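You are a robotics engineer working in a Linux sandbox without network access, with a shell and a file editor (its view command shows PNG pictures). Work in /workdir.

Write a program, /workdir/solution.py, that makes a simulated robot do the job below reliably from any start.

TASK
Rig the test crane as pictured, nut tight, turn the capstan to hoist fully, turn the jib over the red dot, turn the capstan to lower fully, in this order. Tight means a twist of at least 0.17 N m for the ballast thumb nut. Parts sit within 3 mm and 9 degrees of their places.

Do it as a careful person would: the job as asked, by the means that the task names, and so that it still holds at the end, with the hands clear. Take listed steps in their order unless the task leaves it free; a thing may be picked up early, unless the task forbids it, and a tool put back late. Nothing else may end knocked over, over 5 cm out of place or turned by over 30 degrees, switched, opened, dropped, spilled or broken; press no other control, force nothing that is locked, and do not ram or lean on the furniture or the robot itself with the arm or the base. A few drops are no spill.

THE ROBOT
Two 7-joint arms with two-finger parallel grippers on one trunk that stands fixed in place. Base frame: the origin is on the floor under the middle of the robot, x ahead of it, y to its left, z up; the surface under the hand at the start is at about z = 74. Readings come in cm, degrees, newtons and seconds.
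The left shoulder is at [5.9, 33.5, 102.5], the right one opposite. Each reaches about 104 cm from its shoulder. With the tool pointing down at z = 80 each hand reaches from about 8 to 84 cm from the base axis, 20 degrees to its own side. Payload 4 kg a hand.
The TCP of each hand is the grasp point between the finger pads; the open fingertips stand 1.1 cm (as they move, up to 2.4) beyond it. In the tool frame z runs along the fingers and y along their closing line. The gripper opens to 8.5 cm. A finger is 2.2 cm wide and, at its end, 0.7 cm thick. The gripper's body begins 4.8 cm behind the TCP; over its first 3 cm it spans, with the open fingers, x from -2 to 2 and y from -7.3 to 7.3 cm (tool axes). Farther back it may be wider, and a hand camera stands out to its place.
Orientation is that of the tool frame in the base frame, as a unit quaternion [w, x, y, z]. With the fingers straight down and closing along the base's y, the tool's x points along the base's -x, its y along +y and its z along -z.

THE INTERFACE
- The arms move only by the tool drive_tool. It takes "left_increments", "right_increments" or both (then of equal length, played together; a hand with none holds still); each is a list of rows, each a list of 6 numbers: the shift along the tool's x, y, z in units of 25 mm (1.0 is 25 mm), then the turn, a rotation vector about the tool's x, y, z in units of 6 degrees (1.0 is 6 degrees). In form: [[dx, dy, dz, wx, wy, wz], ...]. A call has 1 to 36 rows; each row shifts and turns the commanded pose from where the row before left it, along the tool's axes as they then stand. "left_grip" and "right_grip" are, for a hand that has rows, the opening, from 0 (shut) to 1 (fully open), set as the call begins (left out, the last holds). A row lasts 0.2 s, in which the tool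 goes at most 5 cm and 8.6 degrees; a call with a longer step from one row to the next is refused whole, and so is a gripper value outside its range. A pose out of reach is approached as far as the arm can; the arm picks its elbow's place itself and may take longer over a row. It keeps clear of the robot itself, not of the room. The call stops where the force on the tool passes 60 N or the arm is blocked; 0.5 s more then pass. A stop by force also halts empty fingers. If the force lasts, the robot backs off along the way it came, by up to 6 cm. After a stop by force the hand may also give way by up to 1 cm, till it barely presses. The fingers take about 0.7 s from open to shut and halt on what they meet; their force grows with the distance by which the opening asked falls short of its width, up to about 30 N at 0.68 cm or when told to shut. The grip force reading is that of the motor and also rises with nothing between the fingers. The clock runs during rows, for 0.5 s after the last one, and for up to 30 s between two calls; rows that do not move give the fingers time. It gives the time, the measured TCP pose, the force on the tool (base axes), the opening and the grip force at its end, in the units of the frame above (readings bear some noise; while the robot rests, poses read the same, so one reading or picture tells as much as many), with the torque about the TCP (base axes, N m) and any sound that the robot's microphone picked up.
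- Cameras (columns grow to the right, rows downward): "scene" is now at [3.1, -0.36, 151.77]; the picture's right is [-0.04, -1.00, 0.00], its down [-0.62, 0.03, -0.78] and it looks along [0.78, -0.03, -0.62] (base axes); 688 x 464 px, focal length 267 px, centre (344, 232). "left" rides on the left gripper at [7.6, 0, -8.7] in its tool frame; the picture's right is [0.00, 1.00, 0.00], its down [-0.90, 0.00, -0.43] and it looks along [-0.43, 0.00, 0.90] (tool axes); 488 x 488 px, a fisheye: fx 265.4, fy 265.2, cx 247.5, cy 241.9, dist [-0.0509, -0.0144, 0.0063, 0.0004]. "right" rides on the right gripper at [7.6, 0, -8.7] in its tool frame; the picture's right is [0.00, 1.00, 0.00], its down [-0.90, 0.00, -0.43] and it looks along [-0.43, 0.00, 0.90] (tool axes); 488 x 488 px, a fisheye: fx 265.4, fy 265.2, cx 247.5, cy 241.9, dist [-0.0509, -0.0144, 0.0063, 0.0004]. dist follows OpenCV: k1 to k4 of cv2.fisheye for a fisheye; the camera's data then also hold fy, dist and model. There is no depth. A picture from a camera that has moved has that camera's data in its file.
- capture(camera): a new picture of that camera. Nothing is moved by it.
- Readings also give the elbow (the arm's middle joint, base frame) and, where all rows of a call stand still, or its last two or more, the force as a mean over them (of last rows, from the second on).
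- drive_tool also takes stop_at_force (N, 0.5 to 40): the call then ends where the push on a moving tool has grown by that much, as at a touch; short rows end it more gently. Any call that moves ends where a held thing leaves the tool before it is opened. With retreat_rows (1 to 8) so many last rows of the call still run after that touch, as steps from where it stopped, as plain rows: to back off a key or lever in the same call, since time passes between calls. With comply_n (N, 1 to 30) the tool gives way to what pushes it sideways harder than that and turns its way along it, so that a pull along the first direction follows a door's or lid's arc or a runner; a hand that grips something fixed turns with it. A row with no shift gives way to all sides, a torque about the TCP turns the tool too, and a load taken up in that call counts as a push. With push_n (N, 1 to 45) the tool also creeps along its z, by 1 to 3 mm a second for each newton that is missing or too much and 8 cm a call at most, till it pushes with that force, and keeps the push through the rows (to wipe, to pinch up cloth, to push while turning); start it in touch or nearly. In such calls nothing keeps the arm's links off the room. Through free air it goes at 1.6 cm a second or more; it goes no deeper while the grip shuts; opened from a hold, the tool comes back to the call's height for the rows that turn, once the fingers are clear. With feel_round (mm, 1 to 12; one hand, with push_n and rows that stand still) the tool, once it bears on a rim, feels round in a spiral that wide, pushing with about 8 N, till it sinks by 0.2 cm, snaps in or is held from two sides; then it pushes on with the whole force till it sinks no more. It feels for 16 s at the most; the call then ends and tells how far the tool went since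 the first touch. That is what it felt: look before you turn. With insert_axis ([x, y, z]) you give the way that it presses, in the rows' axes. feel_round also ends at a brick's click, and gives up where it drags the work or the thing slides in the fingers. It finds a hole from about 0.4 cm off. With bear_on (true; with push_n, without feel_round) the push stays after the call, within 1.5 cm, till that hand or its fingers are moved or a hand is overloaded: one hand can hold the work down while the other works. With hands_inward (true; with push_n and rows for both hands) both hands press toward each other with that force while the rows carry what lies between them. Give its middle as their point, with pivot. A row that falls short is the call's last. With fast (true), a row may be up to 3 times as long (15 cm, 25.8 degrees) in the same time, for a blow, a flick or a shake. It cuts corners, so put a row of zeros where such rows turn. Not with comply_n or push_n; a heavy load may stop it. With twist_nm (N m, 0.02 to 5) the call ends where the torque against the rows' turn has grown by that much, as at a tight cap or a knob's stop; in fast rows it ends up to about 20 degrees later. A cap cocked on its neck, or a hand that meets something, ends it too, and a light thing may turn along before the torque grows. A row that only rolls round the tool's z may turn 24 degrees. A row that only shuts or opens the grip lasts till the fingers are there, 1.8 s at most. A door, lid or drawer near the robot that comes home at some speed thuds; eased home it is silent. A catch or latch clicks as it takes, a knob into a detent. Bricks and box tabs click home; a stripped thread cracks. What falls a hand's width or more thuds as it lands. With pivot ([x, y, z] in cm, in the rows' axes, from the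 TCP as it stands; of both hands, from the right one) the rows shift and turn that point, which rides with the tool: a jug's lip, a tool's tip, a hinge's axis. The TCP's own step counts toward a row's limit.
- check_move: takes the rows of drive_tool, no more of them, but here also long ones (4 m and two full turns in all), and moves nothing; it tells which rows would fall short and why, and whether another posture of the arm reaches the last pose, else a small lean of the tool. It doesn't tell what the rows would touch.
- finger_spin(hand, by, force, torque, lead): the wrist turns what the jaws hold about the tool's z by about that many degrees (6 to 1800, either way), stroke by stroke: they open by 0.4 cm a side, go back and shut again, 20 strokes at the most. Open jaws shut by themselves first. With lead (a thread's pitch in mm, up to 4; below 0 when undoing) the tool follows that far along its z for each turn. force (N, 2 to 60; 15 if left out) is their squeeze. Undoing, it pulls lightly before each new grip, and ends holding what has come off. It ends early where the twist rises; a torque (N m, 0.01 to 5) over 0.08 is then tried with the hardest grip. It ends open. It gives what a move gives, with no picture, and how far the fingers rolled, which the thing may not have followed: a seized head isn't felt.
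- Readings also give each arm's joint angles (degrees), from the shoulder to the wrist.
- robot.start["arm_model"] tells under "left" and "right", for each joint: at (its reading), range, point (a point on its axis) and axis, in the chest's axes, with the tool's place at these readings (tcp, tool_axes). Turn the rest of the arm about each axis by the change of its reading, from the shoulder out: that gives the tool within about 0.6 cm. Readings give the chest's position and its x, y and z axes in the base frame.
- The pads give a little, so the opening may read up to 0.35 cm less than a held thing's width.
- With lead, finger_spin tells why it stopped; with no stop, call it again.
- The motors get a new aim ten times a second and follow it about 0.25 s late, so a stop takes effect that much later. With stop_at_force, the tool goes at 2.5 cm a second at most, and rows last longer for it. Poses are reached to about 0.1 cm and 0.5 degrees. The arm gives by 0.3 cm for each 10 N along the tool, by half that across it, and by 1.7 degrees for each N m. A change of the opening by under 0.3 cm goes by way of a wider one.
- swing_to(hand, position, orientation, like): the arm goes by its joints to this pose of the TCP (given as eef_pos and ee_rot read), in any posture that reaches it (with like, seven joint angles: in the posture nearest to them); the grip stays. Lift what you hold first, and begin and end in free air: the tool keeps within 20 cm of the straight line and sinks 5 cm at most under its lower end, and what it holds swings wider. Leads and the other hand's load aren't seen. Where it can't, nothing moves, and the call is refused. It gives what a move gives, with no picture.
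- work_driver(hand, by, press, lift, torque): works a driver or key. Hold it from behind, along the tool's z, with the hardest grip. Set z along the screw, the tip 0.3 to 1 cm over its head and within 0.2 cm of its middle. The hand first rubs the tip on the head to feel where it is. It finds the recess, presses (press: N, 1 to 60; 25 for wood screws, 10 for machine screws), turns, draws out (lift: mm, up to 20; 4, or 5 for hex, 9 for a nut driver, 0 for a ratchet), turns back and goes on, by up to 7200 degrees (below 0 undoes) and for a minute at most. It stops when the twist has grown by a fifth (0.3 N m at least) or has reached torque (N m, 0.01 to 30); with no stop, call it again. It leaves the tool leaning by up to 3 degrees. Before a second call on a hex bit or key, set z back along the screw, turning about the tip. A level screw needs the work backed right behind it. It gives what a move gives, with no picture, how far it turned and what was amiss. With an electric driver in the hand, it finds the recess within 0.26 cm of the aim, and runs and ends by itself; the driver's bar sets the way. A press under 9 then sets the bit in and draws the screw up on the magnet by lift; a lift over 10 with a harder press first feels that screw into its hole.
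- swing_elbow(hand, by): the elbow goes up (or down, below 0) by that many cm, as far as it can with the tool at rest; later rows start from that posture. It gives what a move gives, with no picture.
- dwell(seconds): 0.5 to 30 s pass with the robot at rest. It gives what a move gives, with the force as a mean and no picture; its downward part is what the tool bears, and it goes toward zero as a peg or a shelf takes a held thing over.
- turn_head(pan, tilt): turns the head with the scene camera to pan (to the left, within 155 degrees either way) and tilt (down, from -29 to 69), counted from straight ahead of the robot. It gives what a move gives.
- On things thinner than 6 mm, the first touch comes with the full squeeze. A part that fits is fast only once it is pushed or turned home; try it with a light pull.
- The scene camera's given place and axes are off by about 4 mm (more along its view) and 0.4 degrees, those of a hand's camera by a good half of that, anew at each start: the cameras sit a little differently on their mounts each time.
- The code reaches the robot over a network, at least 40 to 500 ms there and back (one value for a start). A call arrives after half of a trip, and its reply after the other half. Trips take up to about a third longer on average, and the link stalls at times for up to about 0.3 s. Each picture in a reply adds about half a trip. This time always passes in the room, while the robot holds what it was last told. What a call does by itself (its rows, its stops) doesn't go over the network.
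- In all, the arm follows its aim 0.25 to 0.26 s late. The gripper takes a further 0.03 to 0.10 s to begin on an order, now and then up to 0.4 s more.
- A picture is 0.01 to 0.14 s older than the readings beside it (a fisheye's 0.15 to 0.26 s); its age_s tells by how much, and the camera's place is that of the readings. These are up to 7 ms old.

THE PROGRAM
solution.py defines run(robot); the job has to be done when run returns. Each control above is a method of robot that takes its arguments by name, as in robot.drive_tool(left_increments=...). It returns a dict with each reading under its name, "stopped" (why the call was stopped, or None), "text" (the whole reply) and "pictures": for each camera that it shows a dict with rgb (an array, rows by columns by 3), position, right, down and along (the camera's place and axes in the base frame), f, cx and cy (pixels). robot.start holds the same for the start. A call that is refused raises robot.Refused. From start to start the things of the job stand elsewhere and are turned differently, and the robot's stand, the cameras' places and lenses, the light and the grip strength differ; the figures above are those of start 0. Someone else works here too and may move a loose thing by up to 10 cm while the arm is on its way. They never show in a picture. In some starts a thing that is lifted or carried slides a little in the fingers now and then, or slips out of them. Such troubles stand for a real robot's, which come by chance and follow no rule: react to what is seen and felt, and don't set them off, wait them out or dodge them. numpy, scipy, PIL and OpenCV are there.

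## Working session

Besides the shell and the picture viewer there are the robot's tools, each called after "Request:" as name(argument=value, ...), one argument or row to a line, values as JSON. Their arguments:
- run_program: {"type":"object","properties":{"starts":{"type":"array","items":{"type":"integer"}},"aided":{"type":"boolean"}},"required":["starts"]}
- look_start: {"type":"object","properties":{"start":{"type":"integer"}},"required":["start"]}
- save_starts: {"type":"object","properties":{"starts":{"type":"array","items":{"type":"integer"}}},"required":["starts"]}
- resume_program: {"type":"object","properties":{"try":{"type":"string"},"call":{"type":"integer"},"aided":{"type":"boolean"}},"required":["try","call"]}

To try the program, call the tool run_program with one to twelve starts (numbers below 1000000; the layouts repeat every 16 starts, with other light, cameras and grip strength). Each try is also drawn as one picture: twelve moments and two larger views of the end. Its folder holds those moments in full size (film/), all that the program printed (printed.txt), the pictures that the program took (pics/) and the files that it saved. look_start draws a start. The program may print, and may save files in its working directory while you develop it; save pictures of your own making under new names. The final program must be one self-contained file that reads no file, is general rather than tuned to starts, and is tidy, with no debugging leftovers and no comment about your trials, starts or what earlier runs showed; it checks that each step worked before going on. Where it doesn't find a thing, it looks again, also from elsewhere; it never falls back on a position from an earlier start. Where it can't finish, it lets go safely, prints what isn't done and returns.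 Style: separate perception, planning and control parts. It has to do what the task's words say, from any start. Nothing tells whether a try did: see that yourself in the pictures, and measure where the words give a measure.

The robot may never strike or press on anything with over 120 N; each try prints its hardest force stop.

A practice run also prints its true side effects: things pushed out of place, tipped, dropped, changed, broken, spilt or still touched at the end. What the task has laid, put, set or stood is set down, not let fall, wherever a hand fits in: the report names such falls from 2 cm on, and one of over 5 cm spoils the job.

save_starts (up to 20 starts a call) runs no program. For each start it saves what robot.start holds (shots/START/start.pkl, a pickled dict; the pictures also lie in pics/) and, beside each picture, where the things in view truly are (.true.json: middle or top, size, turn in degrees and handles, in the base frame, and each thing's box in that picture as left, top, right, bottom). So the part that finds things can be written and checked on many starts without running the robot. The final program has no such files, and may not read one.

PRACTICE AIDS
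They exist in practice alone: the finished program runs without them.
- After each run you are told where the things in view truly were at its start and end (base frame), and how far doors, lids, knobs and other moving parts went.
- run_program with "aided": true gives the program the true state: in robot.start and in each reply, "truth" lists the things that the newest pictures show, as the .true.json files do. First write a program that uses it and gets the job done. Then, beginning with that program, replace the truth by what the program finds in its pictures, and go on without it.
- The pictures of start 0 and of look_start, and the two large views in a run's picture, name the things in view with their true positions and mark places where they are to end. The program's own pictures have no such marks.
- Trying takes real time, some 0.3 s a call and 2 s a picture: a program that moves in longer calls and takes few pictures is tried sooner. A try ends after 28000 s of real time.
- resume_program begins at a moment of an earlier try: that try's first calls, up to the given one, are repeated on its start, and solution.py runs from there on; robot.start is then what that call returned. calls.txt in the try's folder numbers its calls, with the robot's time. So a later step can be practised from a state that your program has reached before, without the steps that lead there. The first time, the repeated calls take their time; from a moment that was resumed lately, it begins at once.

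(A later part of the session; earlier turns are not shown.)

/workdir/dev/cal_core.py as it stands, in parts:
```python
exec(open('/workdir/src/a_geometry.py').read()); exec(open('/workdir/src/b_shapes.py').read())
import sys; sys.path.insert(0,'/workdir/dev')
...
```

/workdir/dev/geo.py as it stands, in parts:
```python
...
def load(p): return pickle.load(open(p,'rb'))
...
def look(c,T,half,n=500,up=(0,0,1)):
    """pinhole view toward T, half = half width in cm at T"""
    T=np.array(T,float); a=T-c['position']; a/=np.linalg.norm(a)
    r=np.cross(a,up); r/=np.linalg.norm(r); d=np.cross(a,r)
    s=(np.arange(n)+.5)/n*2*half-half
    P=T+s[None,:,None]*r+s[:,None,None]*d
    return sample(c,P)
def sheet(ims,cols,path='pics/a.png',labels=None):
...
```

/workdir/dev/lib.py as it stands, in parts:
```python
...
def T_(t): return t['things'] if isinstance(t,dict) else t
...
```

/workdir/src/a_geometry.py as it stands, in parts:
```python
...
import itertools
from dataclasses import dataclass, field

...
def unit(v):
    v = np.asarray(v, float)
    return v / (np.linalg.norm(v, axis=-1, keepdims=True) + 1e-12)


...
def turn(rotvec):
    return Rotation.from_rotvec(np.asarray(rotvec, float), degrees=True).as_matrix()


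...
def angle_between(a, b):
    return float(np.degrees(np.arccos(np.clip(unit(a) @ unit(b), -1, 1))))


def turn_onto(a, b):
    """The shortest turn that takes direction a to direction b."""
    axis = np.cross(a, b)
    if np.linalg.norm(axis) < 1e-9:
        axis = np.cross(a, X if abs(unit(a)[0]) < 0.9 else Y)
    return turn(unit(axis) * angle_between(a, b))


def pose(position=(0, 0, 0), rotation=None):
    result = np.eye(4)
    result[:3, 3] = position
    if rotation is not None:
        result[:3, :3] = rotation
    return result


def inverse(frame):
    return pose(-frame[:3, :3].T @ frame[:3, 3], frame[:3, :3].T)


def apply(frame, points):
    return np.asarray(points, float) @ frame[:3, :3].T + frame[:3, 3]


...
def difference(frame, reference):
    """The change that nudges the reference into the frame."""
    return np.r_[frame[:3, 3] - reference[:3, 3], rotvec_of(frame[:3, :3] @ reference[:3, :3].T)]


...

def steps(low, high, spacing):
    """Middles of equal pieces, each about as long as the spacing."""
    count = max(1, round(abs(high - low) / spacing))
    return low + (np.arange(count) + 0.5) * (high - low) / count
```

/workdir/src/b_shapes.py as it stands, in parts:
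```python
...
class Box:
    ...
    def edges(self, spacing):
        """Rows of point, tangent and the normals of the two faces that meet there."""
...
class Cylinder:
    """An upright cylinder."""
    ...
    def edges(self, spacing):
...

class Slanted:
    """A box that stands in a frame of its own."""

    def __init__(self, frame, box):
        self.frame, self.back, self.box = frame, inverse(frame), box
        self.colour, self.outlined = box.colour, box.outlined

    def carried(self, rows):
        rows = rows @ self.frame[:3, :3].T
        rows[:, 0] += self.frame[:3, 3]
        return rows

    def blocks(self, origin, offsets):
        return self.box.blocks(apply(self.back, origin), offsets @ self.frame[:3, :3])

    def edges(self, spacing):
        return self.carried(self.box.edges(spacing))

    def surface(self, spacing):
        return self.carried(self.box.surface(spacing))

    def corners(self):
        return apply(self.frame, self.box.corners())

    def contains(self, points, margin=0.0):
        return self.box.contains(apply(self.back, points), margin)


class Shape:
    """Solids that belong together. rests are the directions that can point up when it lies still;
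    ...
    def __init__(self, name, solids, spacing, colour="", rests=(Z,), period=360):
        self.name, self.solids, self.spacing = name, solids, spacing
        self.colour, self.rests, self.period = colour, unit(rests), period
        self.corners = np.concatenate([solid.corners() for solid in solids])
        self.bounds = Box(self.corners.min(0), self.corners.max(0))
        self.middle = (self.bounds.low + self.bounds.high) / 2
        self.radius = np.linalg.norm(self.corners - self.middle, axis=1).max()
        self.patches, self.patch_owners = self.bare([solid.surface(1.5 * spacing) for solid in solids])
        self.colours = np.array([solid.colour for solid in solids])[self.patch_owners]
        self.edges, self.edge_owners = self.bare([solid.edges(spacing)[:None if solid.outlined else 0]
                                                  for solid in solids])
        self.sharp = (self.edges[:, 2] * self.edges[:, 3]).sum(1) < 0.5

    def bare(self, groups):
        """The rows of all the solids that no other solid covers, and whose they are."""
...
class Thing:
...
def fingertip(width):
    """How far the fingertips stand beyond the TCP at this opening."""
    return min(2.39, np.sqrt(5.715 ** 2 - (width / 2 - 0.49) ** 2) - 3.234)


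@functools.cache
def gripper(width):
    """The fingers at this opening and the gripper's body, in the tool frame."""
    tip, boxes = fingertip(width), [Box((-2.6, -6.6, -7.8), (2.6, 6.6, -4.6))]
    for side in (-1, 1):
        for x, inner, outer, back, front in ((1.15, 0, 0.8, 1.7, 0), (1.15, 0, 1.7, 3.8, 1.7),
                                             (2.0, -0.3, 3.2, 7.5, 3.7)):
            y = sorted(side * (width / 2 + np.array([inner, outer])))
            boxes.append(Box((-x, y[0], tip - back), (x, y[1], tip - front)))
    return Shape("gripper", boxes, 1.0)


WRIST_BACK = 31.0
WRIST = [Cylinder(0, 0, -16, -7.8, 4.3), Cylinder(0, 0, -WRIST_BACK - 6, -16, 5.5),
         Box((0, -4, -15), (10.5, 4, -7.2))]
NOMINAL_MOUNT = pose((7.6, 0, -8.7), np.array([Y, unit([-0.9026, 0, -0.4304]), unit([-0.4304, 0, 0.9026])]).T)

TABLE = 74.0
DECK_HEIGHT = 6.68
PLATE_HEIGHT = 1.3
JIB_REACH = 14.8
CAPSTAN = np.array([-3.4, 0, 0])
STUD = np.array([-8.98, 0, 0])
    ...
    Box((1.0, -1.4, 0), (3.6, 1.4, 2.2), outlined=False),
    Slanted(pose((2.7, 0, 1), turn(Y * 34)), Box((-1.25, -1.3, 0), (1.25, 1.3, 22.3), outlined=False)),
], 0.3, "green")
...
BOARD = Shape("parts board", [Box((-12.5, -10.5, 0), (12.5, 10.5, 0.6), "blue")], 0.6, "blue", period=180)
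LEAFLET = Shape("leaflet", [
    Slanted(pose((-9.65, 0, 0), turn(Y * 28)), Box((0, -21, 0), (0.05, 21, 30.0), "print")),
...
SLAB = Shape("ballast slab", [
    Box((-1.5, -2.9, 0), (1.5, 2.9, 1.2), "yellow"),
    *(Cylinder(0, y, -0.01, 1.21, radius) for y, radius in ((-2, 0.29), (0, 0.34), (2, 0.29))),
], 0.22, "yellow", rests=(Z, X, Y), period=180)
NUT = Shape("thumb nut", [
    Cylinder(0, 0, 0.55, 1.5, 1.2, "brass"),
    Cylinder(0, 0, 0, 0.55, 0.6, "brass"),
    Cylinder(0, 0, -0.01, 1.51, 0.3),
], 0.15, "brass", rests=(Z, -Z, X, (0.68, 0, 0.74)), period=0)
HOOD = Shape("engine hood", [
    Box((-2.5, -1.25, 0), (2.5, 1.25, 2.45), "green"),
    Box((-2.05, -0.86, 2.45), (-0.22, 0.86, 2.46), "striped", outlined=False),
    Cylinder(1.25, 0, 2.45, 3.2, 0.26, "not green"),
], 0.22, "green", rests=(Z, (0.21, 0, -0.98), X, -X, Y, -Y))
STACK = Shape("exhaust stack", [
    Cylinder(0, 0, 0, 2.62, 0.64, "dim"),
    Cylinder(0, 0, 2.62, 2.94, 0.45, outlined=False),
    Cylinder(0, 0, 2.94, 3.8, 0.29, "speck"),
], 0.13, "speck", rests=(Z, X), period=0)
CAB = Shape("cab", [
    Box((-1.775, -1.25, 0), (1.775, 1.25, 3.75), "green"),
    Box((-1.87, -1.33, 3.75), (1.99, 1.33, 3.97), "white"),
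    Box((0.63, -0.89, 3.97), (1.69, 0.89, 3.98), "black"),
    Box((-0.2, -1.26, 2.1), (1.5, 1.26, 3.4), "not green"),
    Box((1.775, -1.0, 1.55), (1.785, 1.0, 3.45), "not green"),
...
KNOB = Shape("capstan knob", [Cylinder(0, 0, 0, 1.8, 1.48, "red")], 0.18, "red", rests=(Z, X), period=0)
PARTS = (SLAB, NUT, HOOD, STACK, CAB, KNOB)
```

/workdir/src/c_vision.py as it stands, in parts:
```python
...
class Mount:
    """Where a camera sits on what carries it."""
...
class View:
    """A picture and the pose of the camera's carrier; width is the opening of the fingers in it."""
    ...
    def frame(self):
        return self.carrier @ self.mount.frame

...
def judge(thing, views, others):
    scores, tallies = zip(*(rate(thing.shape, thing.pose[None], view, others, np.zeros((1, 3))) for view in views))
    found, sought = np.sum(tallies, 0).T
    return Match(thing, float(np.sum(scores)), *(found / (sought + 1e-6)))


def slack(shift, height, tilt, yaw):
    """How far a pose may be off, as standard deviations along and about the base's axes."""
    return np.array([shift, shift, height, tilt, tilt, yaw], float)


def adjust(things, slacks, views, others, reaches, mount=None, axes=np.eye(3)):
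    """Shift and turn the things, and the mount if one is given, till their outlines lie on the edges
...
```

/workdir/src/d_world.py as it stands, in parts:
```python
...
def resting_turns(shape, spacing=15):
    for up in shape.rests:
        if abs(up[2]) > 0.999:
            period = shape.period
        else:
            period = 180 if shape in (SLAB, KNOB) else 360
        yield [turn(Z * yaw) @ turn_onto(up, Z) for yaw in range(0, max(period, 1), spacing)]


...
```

```bash
cd /workdir; for r in 4 52; do echo "#### $r"; awk '/===== exhaust/,/=====CAPSTAN/' runs/011_start$r/printed.txt | grep -v "settle \| l go\| l grip\|push 1\|push 2" | awk '!/vs target/ || /TOUCH/' | cut -c1-150 | uniq | grep -v " r go" | head -60; done; ls runs/011_start52 | tr '\n' ' '
```

```text
#### 4
===== exhaust stack
   truth {'name': 'exhaust stack', 'centre': [49.1, 18.5, 76.5], 'yaw': -149.0, 'tilt': 0}
399.6 r settled [49.08, 18.5, 82.25] err [-0.02, 0.0, 4.26, 0.11, 0.23, -0.0] F [0.0, -0.1, 0.5] M [-0.03, 0.04, 0.03] w 3.52 j7 -50.4 
401.9 r grip [49.15, 18.53, 77.88] err [0.05, 0.03, -0.11, -0.34, 0.23, -0.0] F [-0.2, -0.5, 0.5] M [-0.03, 0.05, 0.03] w 1.29 j7 -50.5 
409.8 r settled [61.3, -25.77, 87.35] err [0.0, -0.02, 0.94, 0.11, -0.11, -0.0] F [0.1, 0.4, 0.0] M [-0.02, 0.02, 0.0] w 1.29 j7 -7.9 
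   truth {'name': 'exhaust stack', 'centre': [61.3, -25.8, 86.0], 'yaw': -149.0, 'tilt': 0}
412.2 r settled [61.32, -25.75, 87.37] err [0.02, -0.03, 0.96, 0.0, -0.11, -0.0] F [0.2, 0.2, 0.0] M [0.02, -0.02, -0.01] w 1.29 j7 -7.9 
   truth {'name': 'exhaust stack', 'centre': [61.3, -25.8, 86.0], 'yaw': -149.0, 'tilt': 0}
414.1 r down [61.25, -25.74, 86.36] err [-0.07, 0.01, 0.35, 0.11, -0.0, 0.0] F [1.1, 0.4, 0.2] M [0.01, 0.03, 0.0] w 1.29 j7 -7.9 stopped in row 5 (ri
414.1 r vs target [61.25, -25.74, 86.36] err [-0.05, -0.02, -0.05, 0.11, -0.11, -0.0] F [1.1, 0.4, 0.2] M [0.01, 0.03, 0.0] w 1.29 j7 -7.9 stopped in 
   truth {'name': 'exhaust stack', 'centre': [61.2, -25.7, 85.0], 'yaw': -149.0, 'tilt': 0}
415.6 r push 5 {} [61.26, -25.74, 86.35] err [0.01, 0.0, -0.01, -0.0, -0.11, -0.0] F [-1.7, -0.2, 5.1] M [-0.03, 0.09, 0.02] w 1.29 j7 -7.9 
   truth {'name': 'exhaust stack', 'centre': [61.3, -25.7, 85.0], 'yaw': -149.0, 'tilt': 0}
   truth {'name': 'exhaust stack', 'centre': [61.4, -25.6, 85.0], 'yaw': -149.0, 'tilt': 0}
   truth {'name': 'exhaust stack', 'centre': [61.6, -25.6, 85.0], 'yaw': -148.0, 'tilt': 3}
423.2 r grip [61.54, -25.59, 86.31] err [-0.04, -0.02, 0.02, 0.0, 0.0, 0.0] F [0.2, 0.1, -1.1] M [-0.04, 0.02, 0.0] w 2.44 j7 -7.9 
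   truth {'name': 'exhaust stack', 'centre': [63.7, -25.5, 76.7], 'yaw': -33.0, 'tilt': 122}
===== crane cab
   truth {'name': 'crane cab', 'centre': [69.5, 19.2, 76.6], 'yaw': 144.0, 'tilt': 0}
434.1 l settled [69.51, 19.15, 82.61] err [0.01, -0.05, 4.18, 0.05, -0.1, 0.1] F [0.5, 0.6, 0.7] M [0.0, -0.02, 0.01] w 5.76 j7 119.0 
S yaw 179.74507798331157
   truth {'name': 'crane cab', 'centre': [38.5, -10.5, 76.0], 'yaw': -90.0, 'tilt': 0}
454.4 r settled [38.48, -10.52, 81.73] err [-0.02, -0.02, 3.9, -0.23, -0.11, 0.0] F [-0.2, -0.5, -0.8] M [-0.03, -0.01, -0.01] w 5.85 j7 111.9 
457.1 r grip [38.54, -10.43, 77.93] err [0.04, 0.07, 0.1, 0.11, 0.23, -0.11] F [-0.2, -0.7, 0.5] M [0.0, 0.03, 0.03] w 3.84 j7 108.5 
463.8 r settled [53.76, -25.2, 86.02] err [-0.04, 0.0, 1.41, 0.11, 0.0, 0.34] F [-1.5, 0.8, 4.4] M [0.02, -0.07, 0.0] w 3.84 j7 144.2 
   truth {'name': 'crane cab', 'centre': [53.7, -25.2, 84.1], 'yaw': -90.0, 'tilt': 0}
466.1 r settled [53.81, -25.26, 86.01] err [-0.05, 0.0, 1.4, 0.11, 0.11, 0.0] F [-1.1, 0.9, 4.7] M [0.01, 0.02, 0.02] w 3.84 j7 144.3 
   truth {'name': 'crane cab', 'centre': [53.8, -25.2, 84.1], 'yaw': -90.0, 'tilt': 0}
467.3 r down [53.82, -25.28, 86.02] err [0.01, -0.02, 1.81, -0.12, 0.11, -0.11] F [0.0, -0.1, 0.5] M [-0.03, 0.03, -0.01] w 3.84 j7 144.2 stopped in r
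467.3 r vs target [53.82, -25.28, 86.02] err [-0.04, -0.02, 1.41, -0.0, 0.23, -0.11] F [0.0, -0.1, 0.5] M [-0.03, 0.03, -0.01] w 3.84 j7 144.2 stopped
   truth {'name': 'crane cab', 'centre': [53.8, -25.3, 84.1], 'yaw': -90.0, 'tilt': 0}
468.7 r push 5 {} [53.84, -25.3, 86.01] err [0.02, -0.02, -0.01, 0.12, -0.23, -0.0] F [-0.3, 0.9, 4.8] M [0.01, -0.03, 0.0] w 3.84 j7 144.3 
   truth {'name': 'crane cab', 'centre': [53.8, -25.3, 84.1], 'yaw': -90.0, 'tilt': 0}
   truth {'name': 'crane cab', 'centre': [53.8, -25.3, 84.0], 'yaw': -90.0, 'tilt': 1}
   truth {'name': 'crane cab', 'centre': [53.9, -25.3, 84.0], 'yaw': -90.0, 'tilt': 1}
   truth {'name': 'crane cab', 'centre': [54.0, -25.3, 84.0], 'yaw': -90.0, 'tilt': 1}
   truth {'name': 'crane cab', 'centre': [54.0, -25.3, 84.0], 'yaw': -90.0, 'tilt': 2}
476.5 r grip [54.03, -25.32, 85.99] err [-0.02, -0.02, 0.02, 0.0, 0.0, 0.0] F [0.1, -0.2, -0.3] M [-0.02, -0.02, -0.01] w 4.79 j7 143.4 
   truth {'name': 'crane cab', 'centre': [36.0, -27.9, 75.9], 'yaw': 27.0, 'tilt': 88}
===== capstan knob
   truth {'name': 'capstan knob', 'centre': [56.9, 12.2, 75.5], 'yaw': -86.0, 'tilt': 0}
486.3 r settled [56.86, 12.17, 81.26] err [-0.04, -0.03, 3.97, 0.0, 0.0, 0.16] F [0.7, -0.2, 1.1] M [0.0, -0.02, 0.03] w 5.17 j7 40.4 
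488.5 r grip [57.06, 12.09, 77.33] err [0.16, -0.11, 0.04, -0.0, 0.16, 0.16] F [-0.2, -0.2, -0.2] M [0.0, 0.02, -0.01] w 2.99 j7 40.2 
494.9 r settled [57.48, -19.12, 87.95] err [-0.02, -0.02, 1.26, 0.32, 0.0, 0.08] F [0.3, 0.5, -1.2] M [-0.03, 0.01, 0.02] w 2.99 j7 60.8 
   truth {'name': 'capstan knob', 'centre': [57.5, -19.0, 86.1], 'yaw': -86.0, 'tilt': 1}
497.3 r settled [57.51, -19.21, 87.98] err [0.03, 0.01, 1.29, 0.32, 0.0, 0.08] F [0.6, -0.2, -0.3] M [-0.01, -0.01, 0.04] w 2.99 j7 61.0 
   truth {'name': 'capstan knob', 'centre': [57.5, -19.1, 86.1], 'yaw': -86.0, 'tilt': 1}
498.7 r down [57.48, -19.22, 87.52] err [-0.03, -0.01, 1.23, -0.08, 0.08, 0.0] F [-0.5, -0.2, 1.7] M [-0.01, 0.06, -0.01] w 2.99 j7 60.8 stopped in ro
498.7 r vs target [57.48, -19.22, 87.52] err [0.0, 0.0, 0.83, 0.24, 0.08, 0.08] F [-0.5, -0.2, 1.7] M [-0.01, 0.06, -0.01] w 2.99 j7 60.8 stopped in r
   truth {'name': 'capstan knob', 'centre': [57.5, -19.1, 85.7], 'yaw': -86.0, 'tilt': 1}
500.2 r push 5 {} [57.49, -19.2, 87.51] err [0.01, 0.02, -0.01, 0.0, -0.16, -0.0] F [0.5, -1.3, 5.2] M [-0.04, 0.1, -0.01] w 2.99 j7 60.7 
   truth {'name': 'capstan knob', 'centre': [57.5, -19.1, 85.7], 'yaw': -86.0, 'tilt': 1}
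   truth {'name': 'capstan knob', 'centre': [57.6, -19.0, 85.6], 'yaw': -85.0, 'tilt': 3}
   truth {'name': 'capstan knob', 'centre': [57.7, -18.7, 85.5], 'yaw': -84.0, 'tilt': 16}
   truth {'name': 'capstan knob', 'centre': [57.8, -18.7, 85.5], 'yaw': -84.0, 'tilt': 16}
=====CAPSTAN
#### 52
===== exhaust stack
   truth {'name': 'exhaust stack', 'centre': [49.1, 18.5, 76.5], 'yaw': -149.0, 'tilt': 0}
436.6 r settled [49.09, 18.53, 81.81] err [-0.01, 0.03, 3.82, -0.23, -0.11, -0.0] F [0.8, 0.3, 0.2] M [-0.02, 0.01, -0.01] w 3.48 j7 -51.1 
439.0 r grip [49.08, 18.62, 78.03] err [-0.02, 0.12, 0.04, 0.23, 0.0, -0.0] F [0.3, 0.0, -0.2] M [0.0, 0.0, -0.03] w 1.27 j7 -51.0 
447.9 r settled [61.27, -25.68, 87.5] err [-0.03, 0.07, 0.94, 0.11, 0.0, 0.34] F [-0.1, 0.4, -0.3] M [0.0, 0.02, 0.02] w 1.27 j7 -8.2 
   truth {'name': 'exhaust stack', 'centre': [61.3, -25.7, 86.0], 'yaw': -148.0, 'tilt': 0}
449.1 r settled [61.27, -25.76, 87.53] err [0.0, -0.03, 0.97, 0.11, 0.0, 0.0] F [0.1, -0.5, 0.7] M [0.05, -0.01, 0.01] w 1.27 j7 -8.1 
   truth {'name': 'exhaust stack', 'centre': [61.3, -25.8, 86.0], 'yaw': -148.0, 'tilt': 0}
450.7 r down [61.26, -25.79, 87.34] err [-0.01, -0.03, 1.18, 0.0, 0.0, 0.0] F [-0.2, -0.5, 0.4] M [0.0, 0.02, -0.04] w 1.27 j7 -8.1 stopped in row 3 (
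450.7 r vs target [61.26, -25.79, 87.34] err [-0.01, -0.06, 0.78, 0.11, 0.0, 0.0] F [-0.2, -0.5, 0.4] M [0.0, 0.02, -0.04] w 1.27 j7 -8.1 stopped in r
   truth {'name': 'exhaust stack', 'centre': [61.3, -25.8, 85.8], 'yaw': -148.0, 'tilt': 0}
452.5 r push 5 {} [61.29, -25.78, 87.33] err [0.03, 0.01, -0.01, 0.0, -0.11, -0.0] F [0.3, -0.2, 4.8] M [0.01, 0.08, -0.01] w 1.27 j7 -8.1 
   truth {'name': 'exhaust stack', 'centre': [61.3, -25.8, 85.8], 'yaw': -148.0, 'tilt': 0}
   truth {'name': 'exhaust stack', 'centre': [61.4, -25.8, 85.8], 'yaw': -148.0, 'tilt': 0}
   truth {'name': 'exhaust stack', 'centre': [61.5, -25.7, 85.8], 'yaw': -148.0, 'tilt': 2}
   truth {'name': 'exhaust stack', 'centre': [61.8, -25.7, 85.6], 'yaw': -147.0, 'tilt': 11}
   truth {'name': 'exhaust stack', 'centre': [62.5, -25.9, 85.0], 'yaw': -134.0, 'tilt': 44}
462.6 r grip [61.84, -25.86, 86.41] err [-0.07, -0.02, -0.03, 0.0, 0.0, 0.0] F [-0.3, 0.0, 0.3] M [-0.01, 0.01, 0.0] w 2.47 j7 -8.6 heard: thud
   truth {'name': 'exhaust stack', 'centre': [65.1, -26.3, 76.0], 'yaw': -92.0, 'tilt': 90}
===== crane cab
   truth {'name': 'crane cab', 'centre': [69.5, 19.2, 76.6], 'yaw': 144.0, 'tilt': 0}
475.2 l settled [69.46, 19.18, 82.46] err [-0.04, -0.02, 4.03, 0.1, 0.05, 0.0] F [0.6, -0.6, 0.2] M [-0.01, 0.03, 0.0] w 5.75 j7 116.5 
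S yaw 180.0013094068881
   truth {'name': 'crane cab', 'centre': [38.6, -10.4, 76.0], 'yaw': -90.0, 'tilt': 0}
499.2 r settled [38.56, -10.43, 81.75] err [-0.04, -0.03, 3.92, 0.0, 0.11, -0.23] F [0.0, -0.7, 0.6] M [0.0, 0.0, -0.03] w 5.9 j7 111.5 
502.2 r grip [38.57, -10.36, 77.95] err [-0.03, 0.04, 0.12, 0.0, -0.34, 0.34] F [0.0, -1.1, 0.0] M [-0.06, 0.02, 0.0] w 3.83 j7 107.2 
509.8 r settled [53.79, -25.15, 85.7] err [-0.01, 0.05, 1.07, 0.0, 0.11, -0.11] F [-0.7, 0.8, -0.8] M [0.0, 0.0, -0.01] w 3.83 j7 142.6 
   truth {'name': 'crane cab', 'centre': [53.8, -25.2, 83.8], 'yaw': -90.0, 'tilt': 1}
512.9 r settled [53.88, -25.16, 85.7] err [0.09, 0.05, 1.07, -0.12, -0.46, -0.0] F [0.2, 0.4, -0.2] M [-0.04, -0.03, -0.01] w 3.83 j7 142.3 
   truth {'name': 'crane cab', 'centre': [53.9, -25.2, 83.8], 'yaw': -90.0, 'tilt': 0}
514.5 r down [53.83, -25.14, 85.28] err [-0.05, 0.02, 1.05, 0.0, 0.0, 0.0] F [-0.9, -0.5, -0.2] M [0.02, 0.01, -0.02] w 3.83 j7 142.0 stopped in row 3
514.5 r vs target [53.83, -25.14, 85.28] err [0.04, 0.07, 0.65, -0.12, -0.46, -0.0] F [-0.9, -0.5, -0.2] M [0.02, 0.01, -0.02] w 3.83 j7 142.0 stopped
   truth {'name': 'crane cab', 'centre': [53.9, -25.1, 83.4], 'yaw': -90.0, 'tilt': 0}
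516.4 r push 5 {} [53.86, -25.15, 85.27] err [0.03, -0.01, -0.01, 0.11, -0.0, 0.0] F [-0.4, -0.6, 3.4] M [0.06, 0.06, -0.03] w 3.83 j7 142.1 
   truth {'name': 'crane cab', 'centre': [53.9, -25.2, 83.4], 'yaw': -90.0, 'tilt': 0}
   truth {'name': 'crane cab', 'centre': [54.0, -25.2, 83.4], 'yaw': -90.0, 'tilt': 0}
   truth {'name': 'crane cab', 'centre': [54.1, -25.2, 83.3], 'yaw': -90.0, 'tilt': 0}
   truth {'name': 'crane cab', 'centre': [54.2, -25.2, 83.3], 'yaw': -90.0, 'tilt': 4}
525.6 r grip [54.27, -25.25, 84.99] err [0.02, -0.06, -0.1, 0.0, 0.11, -0.0] F [-0.8, 0.2, -0.5] M [0.0, -0.02, 0.0] w 4.81 j7 141.7 
   truth {'name': 'crane cab', 'centre': [54.2, -25.4, 83.1], 'yaw': -94.0, 'tilt': 13}
===== capstan knob
   truth {'name': 'capstan knob', 'centre': [56.9, 12.2, 75.5], 'yaw': -86.0, 'tilt': 0}
539.1 r settled [56.91, 12.17, 81.33] err [0.01, -0.03, 4.04, -0.24, 0.08, 0.32] F [-0.2, 0.1, 0.5] M [0.01, 0.02, 0.02] w 5.21 j7 40.4 
542.2 r grip [56.89, 12.27, 77.14] err [-0.01, 0.07, -0.15, 0.24, 0.08, -0.16] F [1.0, 0.0, -0.5] M [-0.01, 0.01, -0.02] w 2.99 j7 39.4 
550.6 r settled [57.53, -19.15, 87.61] err [0.03, -0.05, 1.11, -0.08, 0.08, -0.16] F [0.5, 0.0, -0.1] M [0.01, -0.04, -0.01] w 2.99 j7 59.6 
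   truth {'name': 'capstan knob', 'centre': [57.5, -19.2, 86.0], 'yaw': -86.0, 'tilt': 0}
551.9 r settled [57.51, -19.06, 87.54] err [-0.02, -0.01, 1.04, 0.4, -0.24, 0.32] F [0.7, 0.2, 0.4] M [-0.01, 0.0, 0.02] w 2.99 j7 59.9 
   truth {'name': 'capstan knob', 'centre': [57.5, -19.1, 85.9], 'yaw': -86.0, 'tilt': 0}
553.5 r down [57.51, -19.05, 87.33] err [0.0, 0.01, 1.23, 0.0, 0.0, 0.0] F [0.7, -0.2, -0.2] M [-0.01, 0.01, 0.01] w 2.99 j7 59.9 stopped in row 3 (ri
553.5 r vs target [57.51, -19.05, 87.33] err [-0.02, 0.0, 0.83, 0.4, -0.24, 0.32] F [0.7, -0.2, -0.2] M [-0.01, 0.01, 0.01] w 2.99 j7 59.9 stopped in 
   truth {'name': 'capstan knob', 'centre': [57.5, -19.1, 85.7], 'yaw': -86.0, 'tilt': 0}
555.3 r push 5 {} [57.53, -19.04, 87.33] err [0.02, 0.01, 0.0, -0.08, 0.08, 0.0] F [-1.4, -0.8, 5.4] M [-0.02, 0.06, -0.01] w 2.99 j7 59.8 
   truth {'name': 'capstan knob', 'centre': [57.6, -19.1, 85.7], 'yaw': -86.0, 'tilt': 0}
   truth {'name': 'capstan knob', 'centre': [57.6, -19.1, 85.7], 'yaw': -86.0, 'tilt': 1}
   truth {'name': 'capstan knob', 'centre': [57.7, -19.0, 85.7], 'yaw': -86.0, 'tilt': 0}
   truth {'name': 'capstan knob', 'centre': [57.8, -18.9, 85.6], 'yaw': -84.0, 'tilt': 7}
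=====CAPSTAN
L2_over.pkl L3_over.pkl L4_over.pkl L6_over.pkl R0_done.pkl R0_hover.pkl R0_hover2.pkl R0_over.pkl R1_done.pkl R1_hover.pkl R1_hover2.pkl R1_over.pkl R2_done.pkl R2_hover.pkl R2_hover2.pkl R2_over.pkl R3_done.pkl R3_hover.pkl R3_hover2.pkl R3_over.pkl R4_done.pkl R4_hover.pkl R4_hover2.pkl R4_over.pkl R5_done.pkl R5_hover.pkl R5_hover2.pkl R5_over.pkl R6_done.pkl R6_hover.pkl R6_hover2.pkl R6_over.pkl R7_hover.pkl R7_hover2.pkl R7_over.pkl calls.txt cap0.pkl cap1.pkl cap_rel.pkl end.pkl film film.png low1.pkl low2.pkl low3.pkl low4.pkl low5.pkl low6.pkl n0.pkl n1.pkl pics printed.txt s0.pkl s1.pkl s2.pkl s3.pkl s4.pkl s5.pkl s6.pkl scene.pkl slew10.pkl slew100.pkl slew130.pkl slew40.pkl slew70.pkl slew_rel.pkl solution.py t4.pkl t4_10.pkl t4_15.pkl t4_20.pkl t4_28.pkl t4_5.pkl t5.pkl t5_10.pkl t5_15.pkl t5_20.pkl t5_28.pkl t5_5.pkl t6.pkl t6_10.pkl t6_15.pkl t6_20.pkl t6_28.pkl t6_5.pkl t7.pkl t7_10.pkl t7_15.pkl t7_20.pkl t7_28.pkl t7_5.pkl 
```

```bash
cd /workdir; export OMP_NUM_THREADS=1 OPENBLAS_NUM_THREADS=1; cat > dev/tmp.py <<'E'
exec(open('/workdir/dev/lib.py').read())
np.set_printoptions(suppress=True,linewidth=150)
ims=[]
for run in ['runs/011_start4','runs/011_start52']:
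    m=Mount(NOMINAL_MOUNT)
    def V(n):
        d=geo.load(f'{run}/{n}.pkl');return View(d,d['tool'],m,d['width']),d
    c0=Thing(CRANE,pose((57.5,-22.5,80.68),turn(Z*-90)))
    c,=adjust([c0],[slack(.05,.01,.05,.2)],[V(n)[0] for n in('R0_hover','R0_done','R3_done','R4_hover')],[],(6,4,3,2,2),m)
    print(run,difference(c.pose,c0.pose).round(2),difference(m.frame,NOMINAL_MOUNT).round(2))
    for n in ['R4_hover2','R4_done','R5_hover2','t5','R5_done','R6_hover2','t6','R6_done','R7_hover2','t7']:
        v,d=V(n)
        c,=adjust([c],[slack(.3,.01,.05,2)],[v],[],(8,6,4,3,2,2))
        T=[(t['name'][-5:],t['centre']) for t in T_(d['truth']) if t['name'] in('engine hood','capstan')]
        print(n,difference(c.pose,c0.pose).round(2),round(judge(c,[v],[]).rim,2),'tool in crane',apply(inverse(c.pose),d['tool'][:3,3]).round(2),T)
        if n in('R4_done','R5_hover2','R6_hover2','R7_hover2'): ims.append(geo.look(d,d['tool'][:3,3]-Z*(3.5 if n!='R4_done' else 4),4.5,440))
geo.sheet(ims,4)
E
python dev/tmp.py
```

```text
runs/011_start4 [0.   0.05 0.   0.   0.01 0.22] [-0.02  0.31  0.05  0.22 -0.49 -0.14]
R4_hover2 [ 0.04 -0.04  0.    0.    0.    1.01] 0.49 tool in crane [2.06 3.72 3.93] [(' hood', [61.3, -24.5, 83.6]), ('pstan', [57.5, -19.1, 82.1])]
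R4_done [ 0.08 -0.01  0.    0.01  0.02  0.8 ] 0.59 tool in crane [2.18 3.72 4.9 ] [(' hood', [61.3, -24.5, 82.3]), ('pstan', [57.5, -19.1, 82.1])]
R5_hover2 [ 0.04 -0.19  0.    0.    0.01  2.02] -0.0 tool in crane [3.19 3.67 6.69] [(' hood', [60.1, -25.2, 82.3]), ('pstan', [56.6, -19.6, 82.1])]
t5 [-0.01 -0.14  0.    0.    0.02  2.13] 0.03 tool in crane [3.23 3.64 5.68] [(' hood', [60.1, -25.2, 82.3]), ('pstan', [56.6, -19.6, 82.1])]
R5_done [ 0.11 -0.23  0.    0.    0.01  2.36] 0.01 tool in crane [2.99 3.74 7.48] [(' hood', [60.2, -25.1, 82.3]), ('pstan', [56.5, -19.6, 82.1])]
R6_hover2 [-0.14 -0.45  0.    0.    0.02  4.09] 0.08 tool in crane [ 2.05 -3.71  5.33] [(' hood', [60.2, -25.1, 82.3]), ('pstan', [56.4, -19.6, 82.1])]
t6 [-0.62 -0.36  0.   -0.    0.02  2.64] 0.21 tool in crane [ 2.28 -3.17  5.34] [(' hood', [60.2, -25.0, 82.3]), ('pstan', [56.4, -19.6, 82.1])]
R6_done [-1.11 -0.53 -0.   -0.01  0.02  1.77] 0.47 tool in crane [ 2.27 -2.52  7.51] [(' hood', [60.3, -24.9, 82.3]), ('pstan', [56.3, -19.6, 82.1])]
R7_hover2 [-1.11 -0.5   0.   -0.01  0.03  1.77] 0.51 tool in crane [-3.76  1.23  7.3 ] [(' hood', [60.3, -24.9, 82.3]), ('pstan', [56.3, -19.6, 82.1])]
t7 [-1.13 -0.51 -0.   -0.01  0.03  1.8 ] 0.52 tool in crane [-3.75  1.23  6.84] [(' hood', [60.3, -24.9, 82.3]), ('pstan', [56.3, -19.6, 82.1])]
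runs/011_start52 [ 0.01  0.02  0.    0.01 -0.01  0.16] [ 0.3   0.11 -0.23 -0.19 -0.42  0.06]
R4_hover2 [ 0.05 -0.17 -0.    0.   -0.01  1.09] 0.43 tool in crane [1.94 3.76 4.11] [(' hood', [61.3, -24.5, 83.4]), ('pstan', [57.5, -19.1, 82.1])]
R4_done [ 0.07 -0.   -0.   -0.   -0.01  0.69] 0.54 tool in crane [2.02 3.78 4.97] [(' hood', [61.3, -24.5, 82.3]), ('pstan', [57.5, -19.1, 82.1])]
R5_hover2 [-0.21 -0.2  -0.   -0.02 -0.   -0.11] 0.38 tool in crane [3.06 3.99 6.85] [(' hood', [61.0, -24.7, 82.3]), ('pstan', [57.3, -19.2, 82.1])]
t5 [-0.23 -0.21 -0.01 -0.03 -0.   -0.14] 0.39 tool in crane [3.07 4.   6.66] [(' hood', [61.0, -24.7, 82.3]), ('pstan', [57.3, -19.2, 82.1])]
R5_done [-0.23 -0.18 -0.01 -0.03 -0.   -0.53] 0.35 tool in crane [2.96 4.14 7.94] [(' hood', [61.0, -24.7, 82.3]), ('pstan', [57.3, -19.2, 82.1])]
R6_hover2 [-0.28 -0.16 -0.01 -0.03 -0.01 -1.15] 0.39 tool in crane [ 2.57 -3.29  5.02] [(' hood', [61.0, -24.7, 82.3]), ('pstan', [57.3, -19.2, 82.1])]
t6 [-0.29 -0.19 -0.01 -0.04 -0.01 -1.14] 0.33 tool in crane [ 2.52 -3.33  4.6 ] [(' hood', [61.0, -24.7, 82.3]), ('pstan', [57.3, -19.2, 82.1])]
R6_done [-0.28 -0.15 -0.01 -0.04 -0.01 -1.11] 0.42 tool in crane [ 2.56 -3.42  6.9 ] [(' hood', [61.0, -24.7, 82.3]), ('pstan', [57.3, -19.2, 82.1])]
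R7_hover2 [-0.24 -0.11 -0.01 -0.06 -0.01 -0.63] 0.56 tool in crane [-3.55  0.21  6.88] [(' hood', [61.0, -24.7, 82.3]), ('pstan', [57.3, -19.2, 82.1])]
t7 [-0.25 -0.12 -0.02 -0.08 -0.01 -0.74] 0.55 tool in crane [-3.56  0.21  6.67] [(' hood', [61.0, -24.7, 82.3]), ('pstan', [57.3, -19.2, 82.1])]
```

View /workdir/pics/a.png

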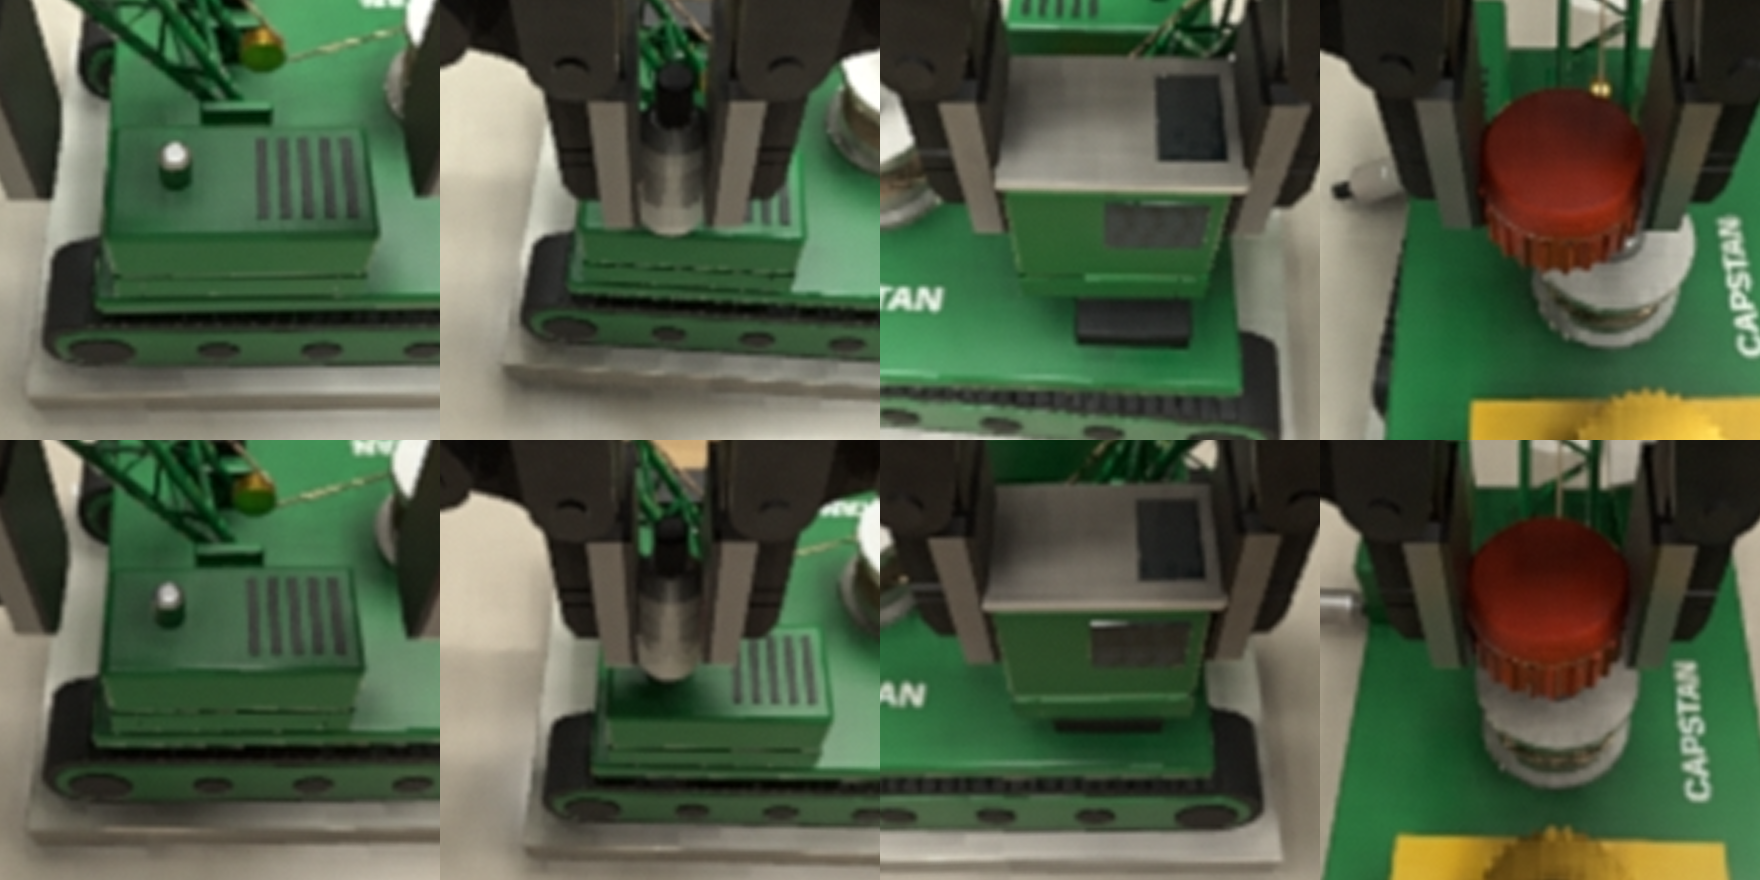

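```bash
cd /workdir; df -h . | tail -1; du -sh runs; ls runs/011_start4/pics | head -4; python - <<'E'
import re
p='src/a_geometry.py';s=open(p).read()
s=s.replace('''    return Rotation.from_rotvec(np.asarray(rotvec, float), degrees=True).as_matrix()
''','''    return cv2.Rodrigues(np.radians(np.asarray(rotvec, float)))[0]
''')
s=s.replace("from dataclasses import dataclass, field","from dataclasses import dataclass, replace")
s=s.replace('''def turn_onto(a, b):
    """The shortest turn that takes direction a to direction b."""
    axis = np.cross(a, b)
    if np.linalg.norm(axis) < 1e-9:
        axis = np.cross(a, X if abs(unit(a)[0]) < 0.9 else Y)
    return turn(unit(axis) * angle_between(a, b))
''','''def swing_onto(a, b):
    """The rotation vector of the shortest turn that takes direction a to direction b."""
    axis = np.cross(a, b)
    if np.linalg.norm(axis) < 1e-9:
        axis = np.cross(a, X if abs(unit(a)[0]) < 0.9 else Y)
    return unit(axis) * angle_between(a, b)
''')
s=s.replace('''def steps(low''','''def level_distance(a, b):
    return float(np.hypot(a[0] - b[0], a[1] - b[1]))


def steps(low''')
open(p,'w').write(s)

p='src/b_shapes.py';s=open(p).read()
a=s.index('@functools.cache\ndef gripper');b=s.index('NOMINAL_MOUNT =')
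s=s[:a]+'''@functools.cache
def gripper(width):
    """The fingers at this opening and the gripper's body, in the tool frame."""
    tip, boxes = fingertip(width), [Box((-2, -4, -7.8), (2, 4, -4.8))]
    links = max(6.5 - width / 2, 3.1)
    for side in (-1, 1):
        for x, inner, outer, back, front in ((1.15, 0, 0.8, 0.9, 0), (1.15, 0, 1.3, 2.3, 0.9), (1.15, 0, 2.0, 4.2, 2.3),
                                             (2.0, -0.3, 1.2, 7.5, 4.2), (1.4, 1.2, links, 9.0, 4.2)):
            y = sorted(side * (width / 2 + np.array([inner, outer])))
            boxes.append(Box((-x, y[0], tip - back), (x, y[1], tip - front)))
    return Shape("gripper", boxes, 1.0)


FULL_OPENING = 8.5
PAD_HALF_WIDTH = 1.15
UPPER_ARM, FOREARM, WRIST_BACK = 42.0, 31.4, 31.0
WRIST = Shape("wrist and camera", [
    Cylinder(0, 0, -16, -7.8, 4.5),
    Cylinder(0, 0, -WRIST_BACK - 6, -16, 6.0),
    Box((0, -4, -15), (10.5, 4, -7.2)),
], 1.5)
'''+s[b:]
s=s.replace('''class Slanted:
    """A box that stands in a frame of its own."""

    def __init__(self, frame, box):
        self.frame, self.back, self.box = frame, inverse(frame), box
        self.colour, self.outlined = box.colour, box.outlined
''','''class Placed:
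    """A solid that stands in a frame of its own."""

    def __init__(self, frame, solid):
        self.frame, self.back, self.solid = frame, inverse(frame), solid
        self.colour, self.outlined = solid.colour, solid.outlined
''').replace('self.box.','self.solid.').replace('Slanted(','Placed(')
s=s.replace('''        self.sharp = (self.edges[:, 2] * self.edges[:, 3]).sum(1) < 0.5
''','''        self.sharp = (self.edges[:, 2] * self.edges[:, 3]).sum(1) < 0.5
        self.cloud = np.concatenate([self.patches[:, 0], self.edges[self.sharp, 0], self.corners])
''')
s=s.replace('''LEAFLET = Shape(''','''BOARD_PINS = Shape("pin on the board, whichever way round it lies",
                   [Cylinder(0.25 * side, -6.5 * side, 0.6, 1.4, 0.45) for side in (-1, 1)], 0.3)
LEAFLET = Shape(''')
s=s.replace('''PARTS = (SLAB, NUT, HOOD, STACK, CAB, KNOB)''','''''').rstrip()+'\n'
open(p,'w').write(s)
E
sed -i 's/turn_onto(up, Z)/turn(swing_onto(up, Z))/' src/d_world.py; grep -n "turn_onto" src/*
```

```text
/dev/vda        252G  2.0G   80G   3% /
489M	runs
000_left.json
000_left.png
000_right.json
000_right.png
```

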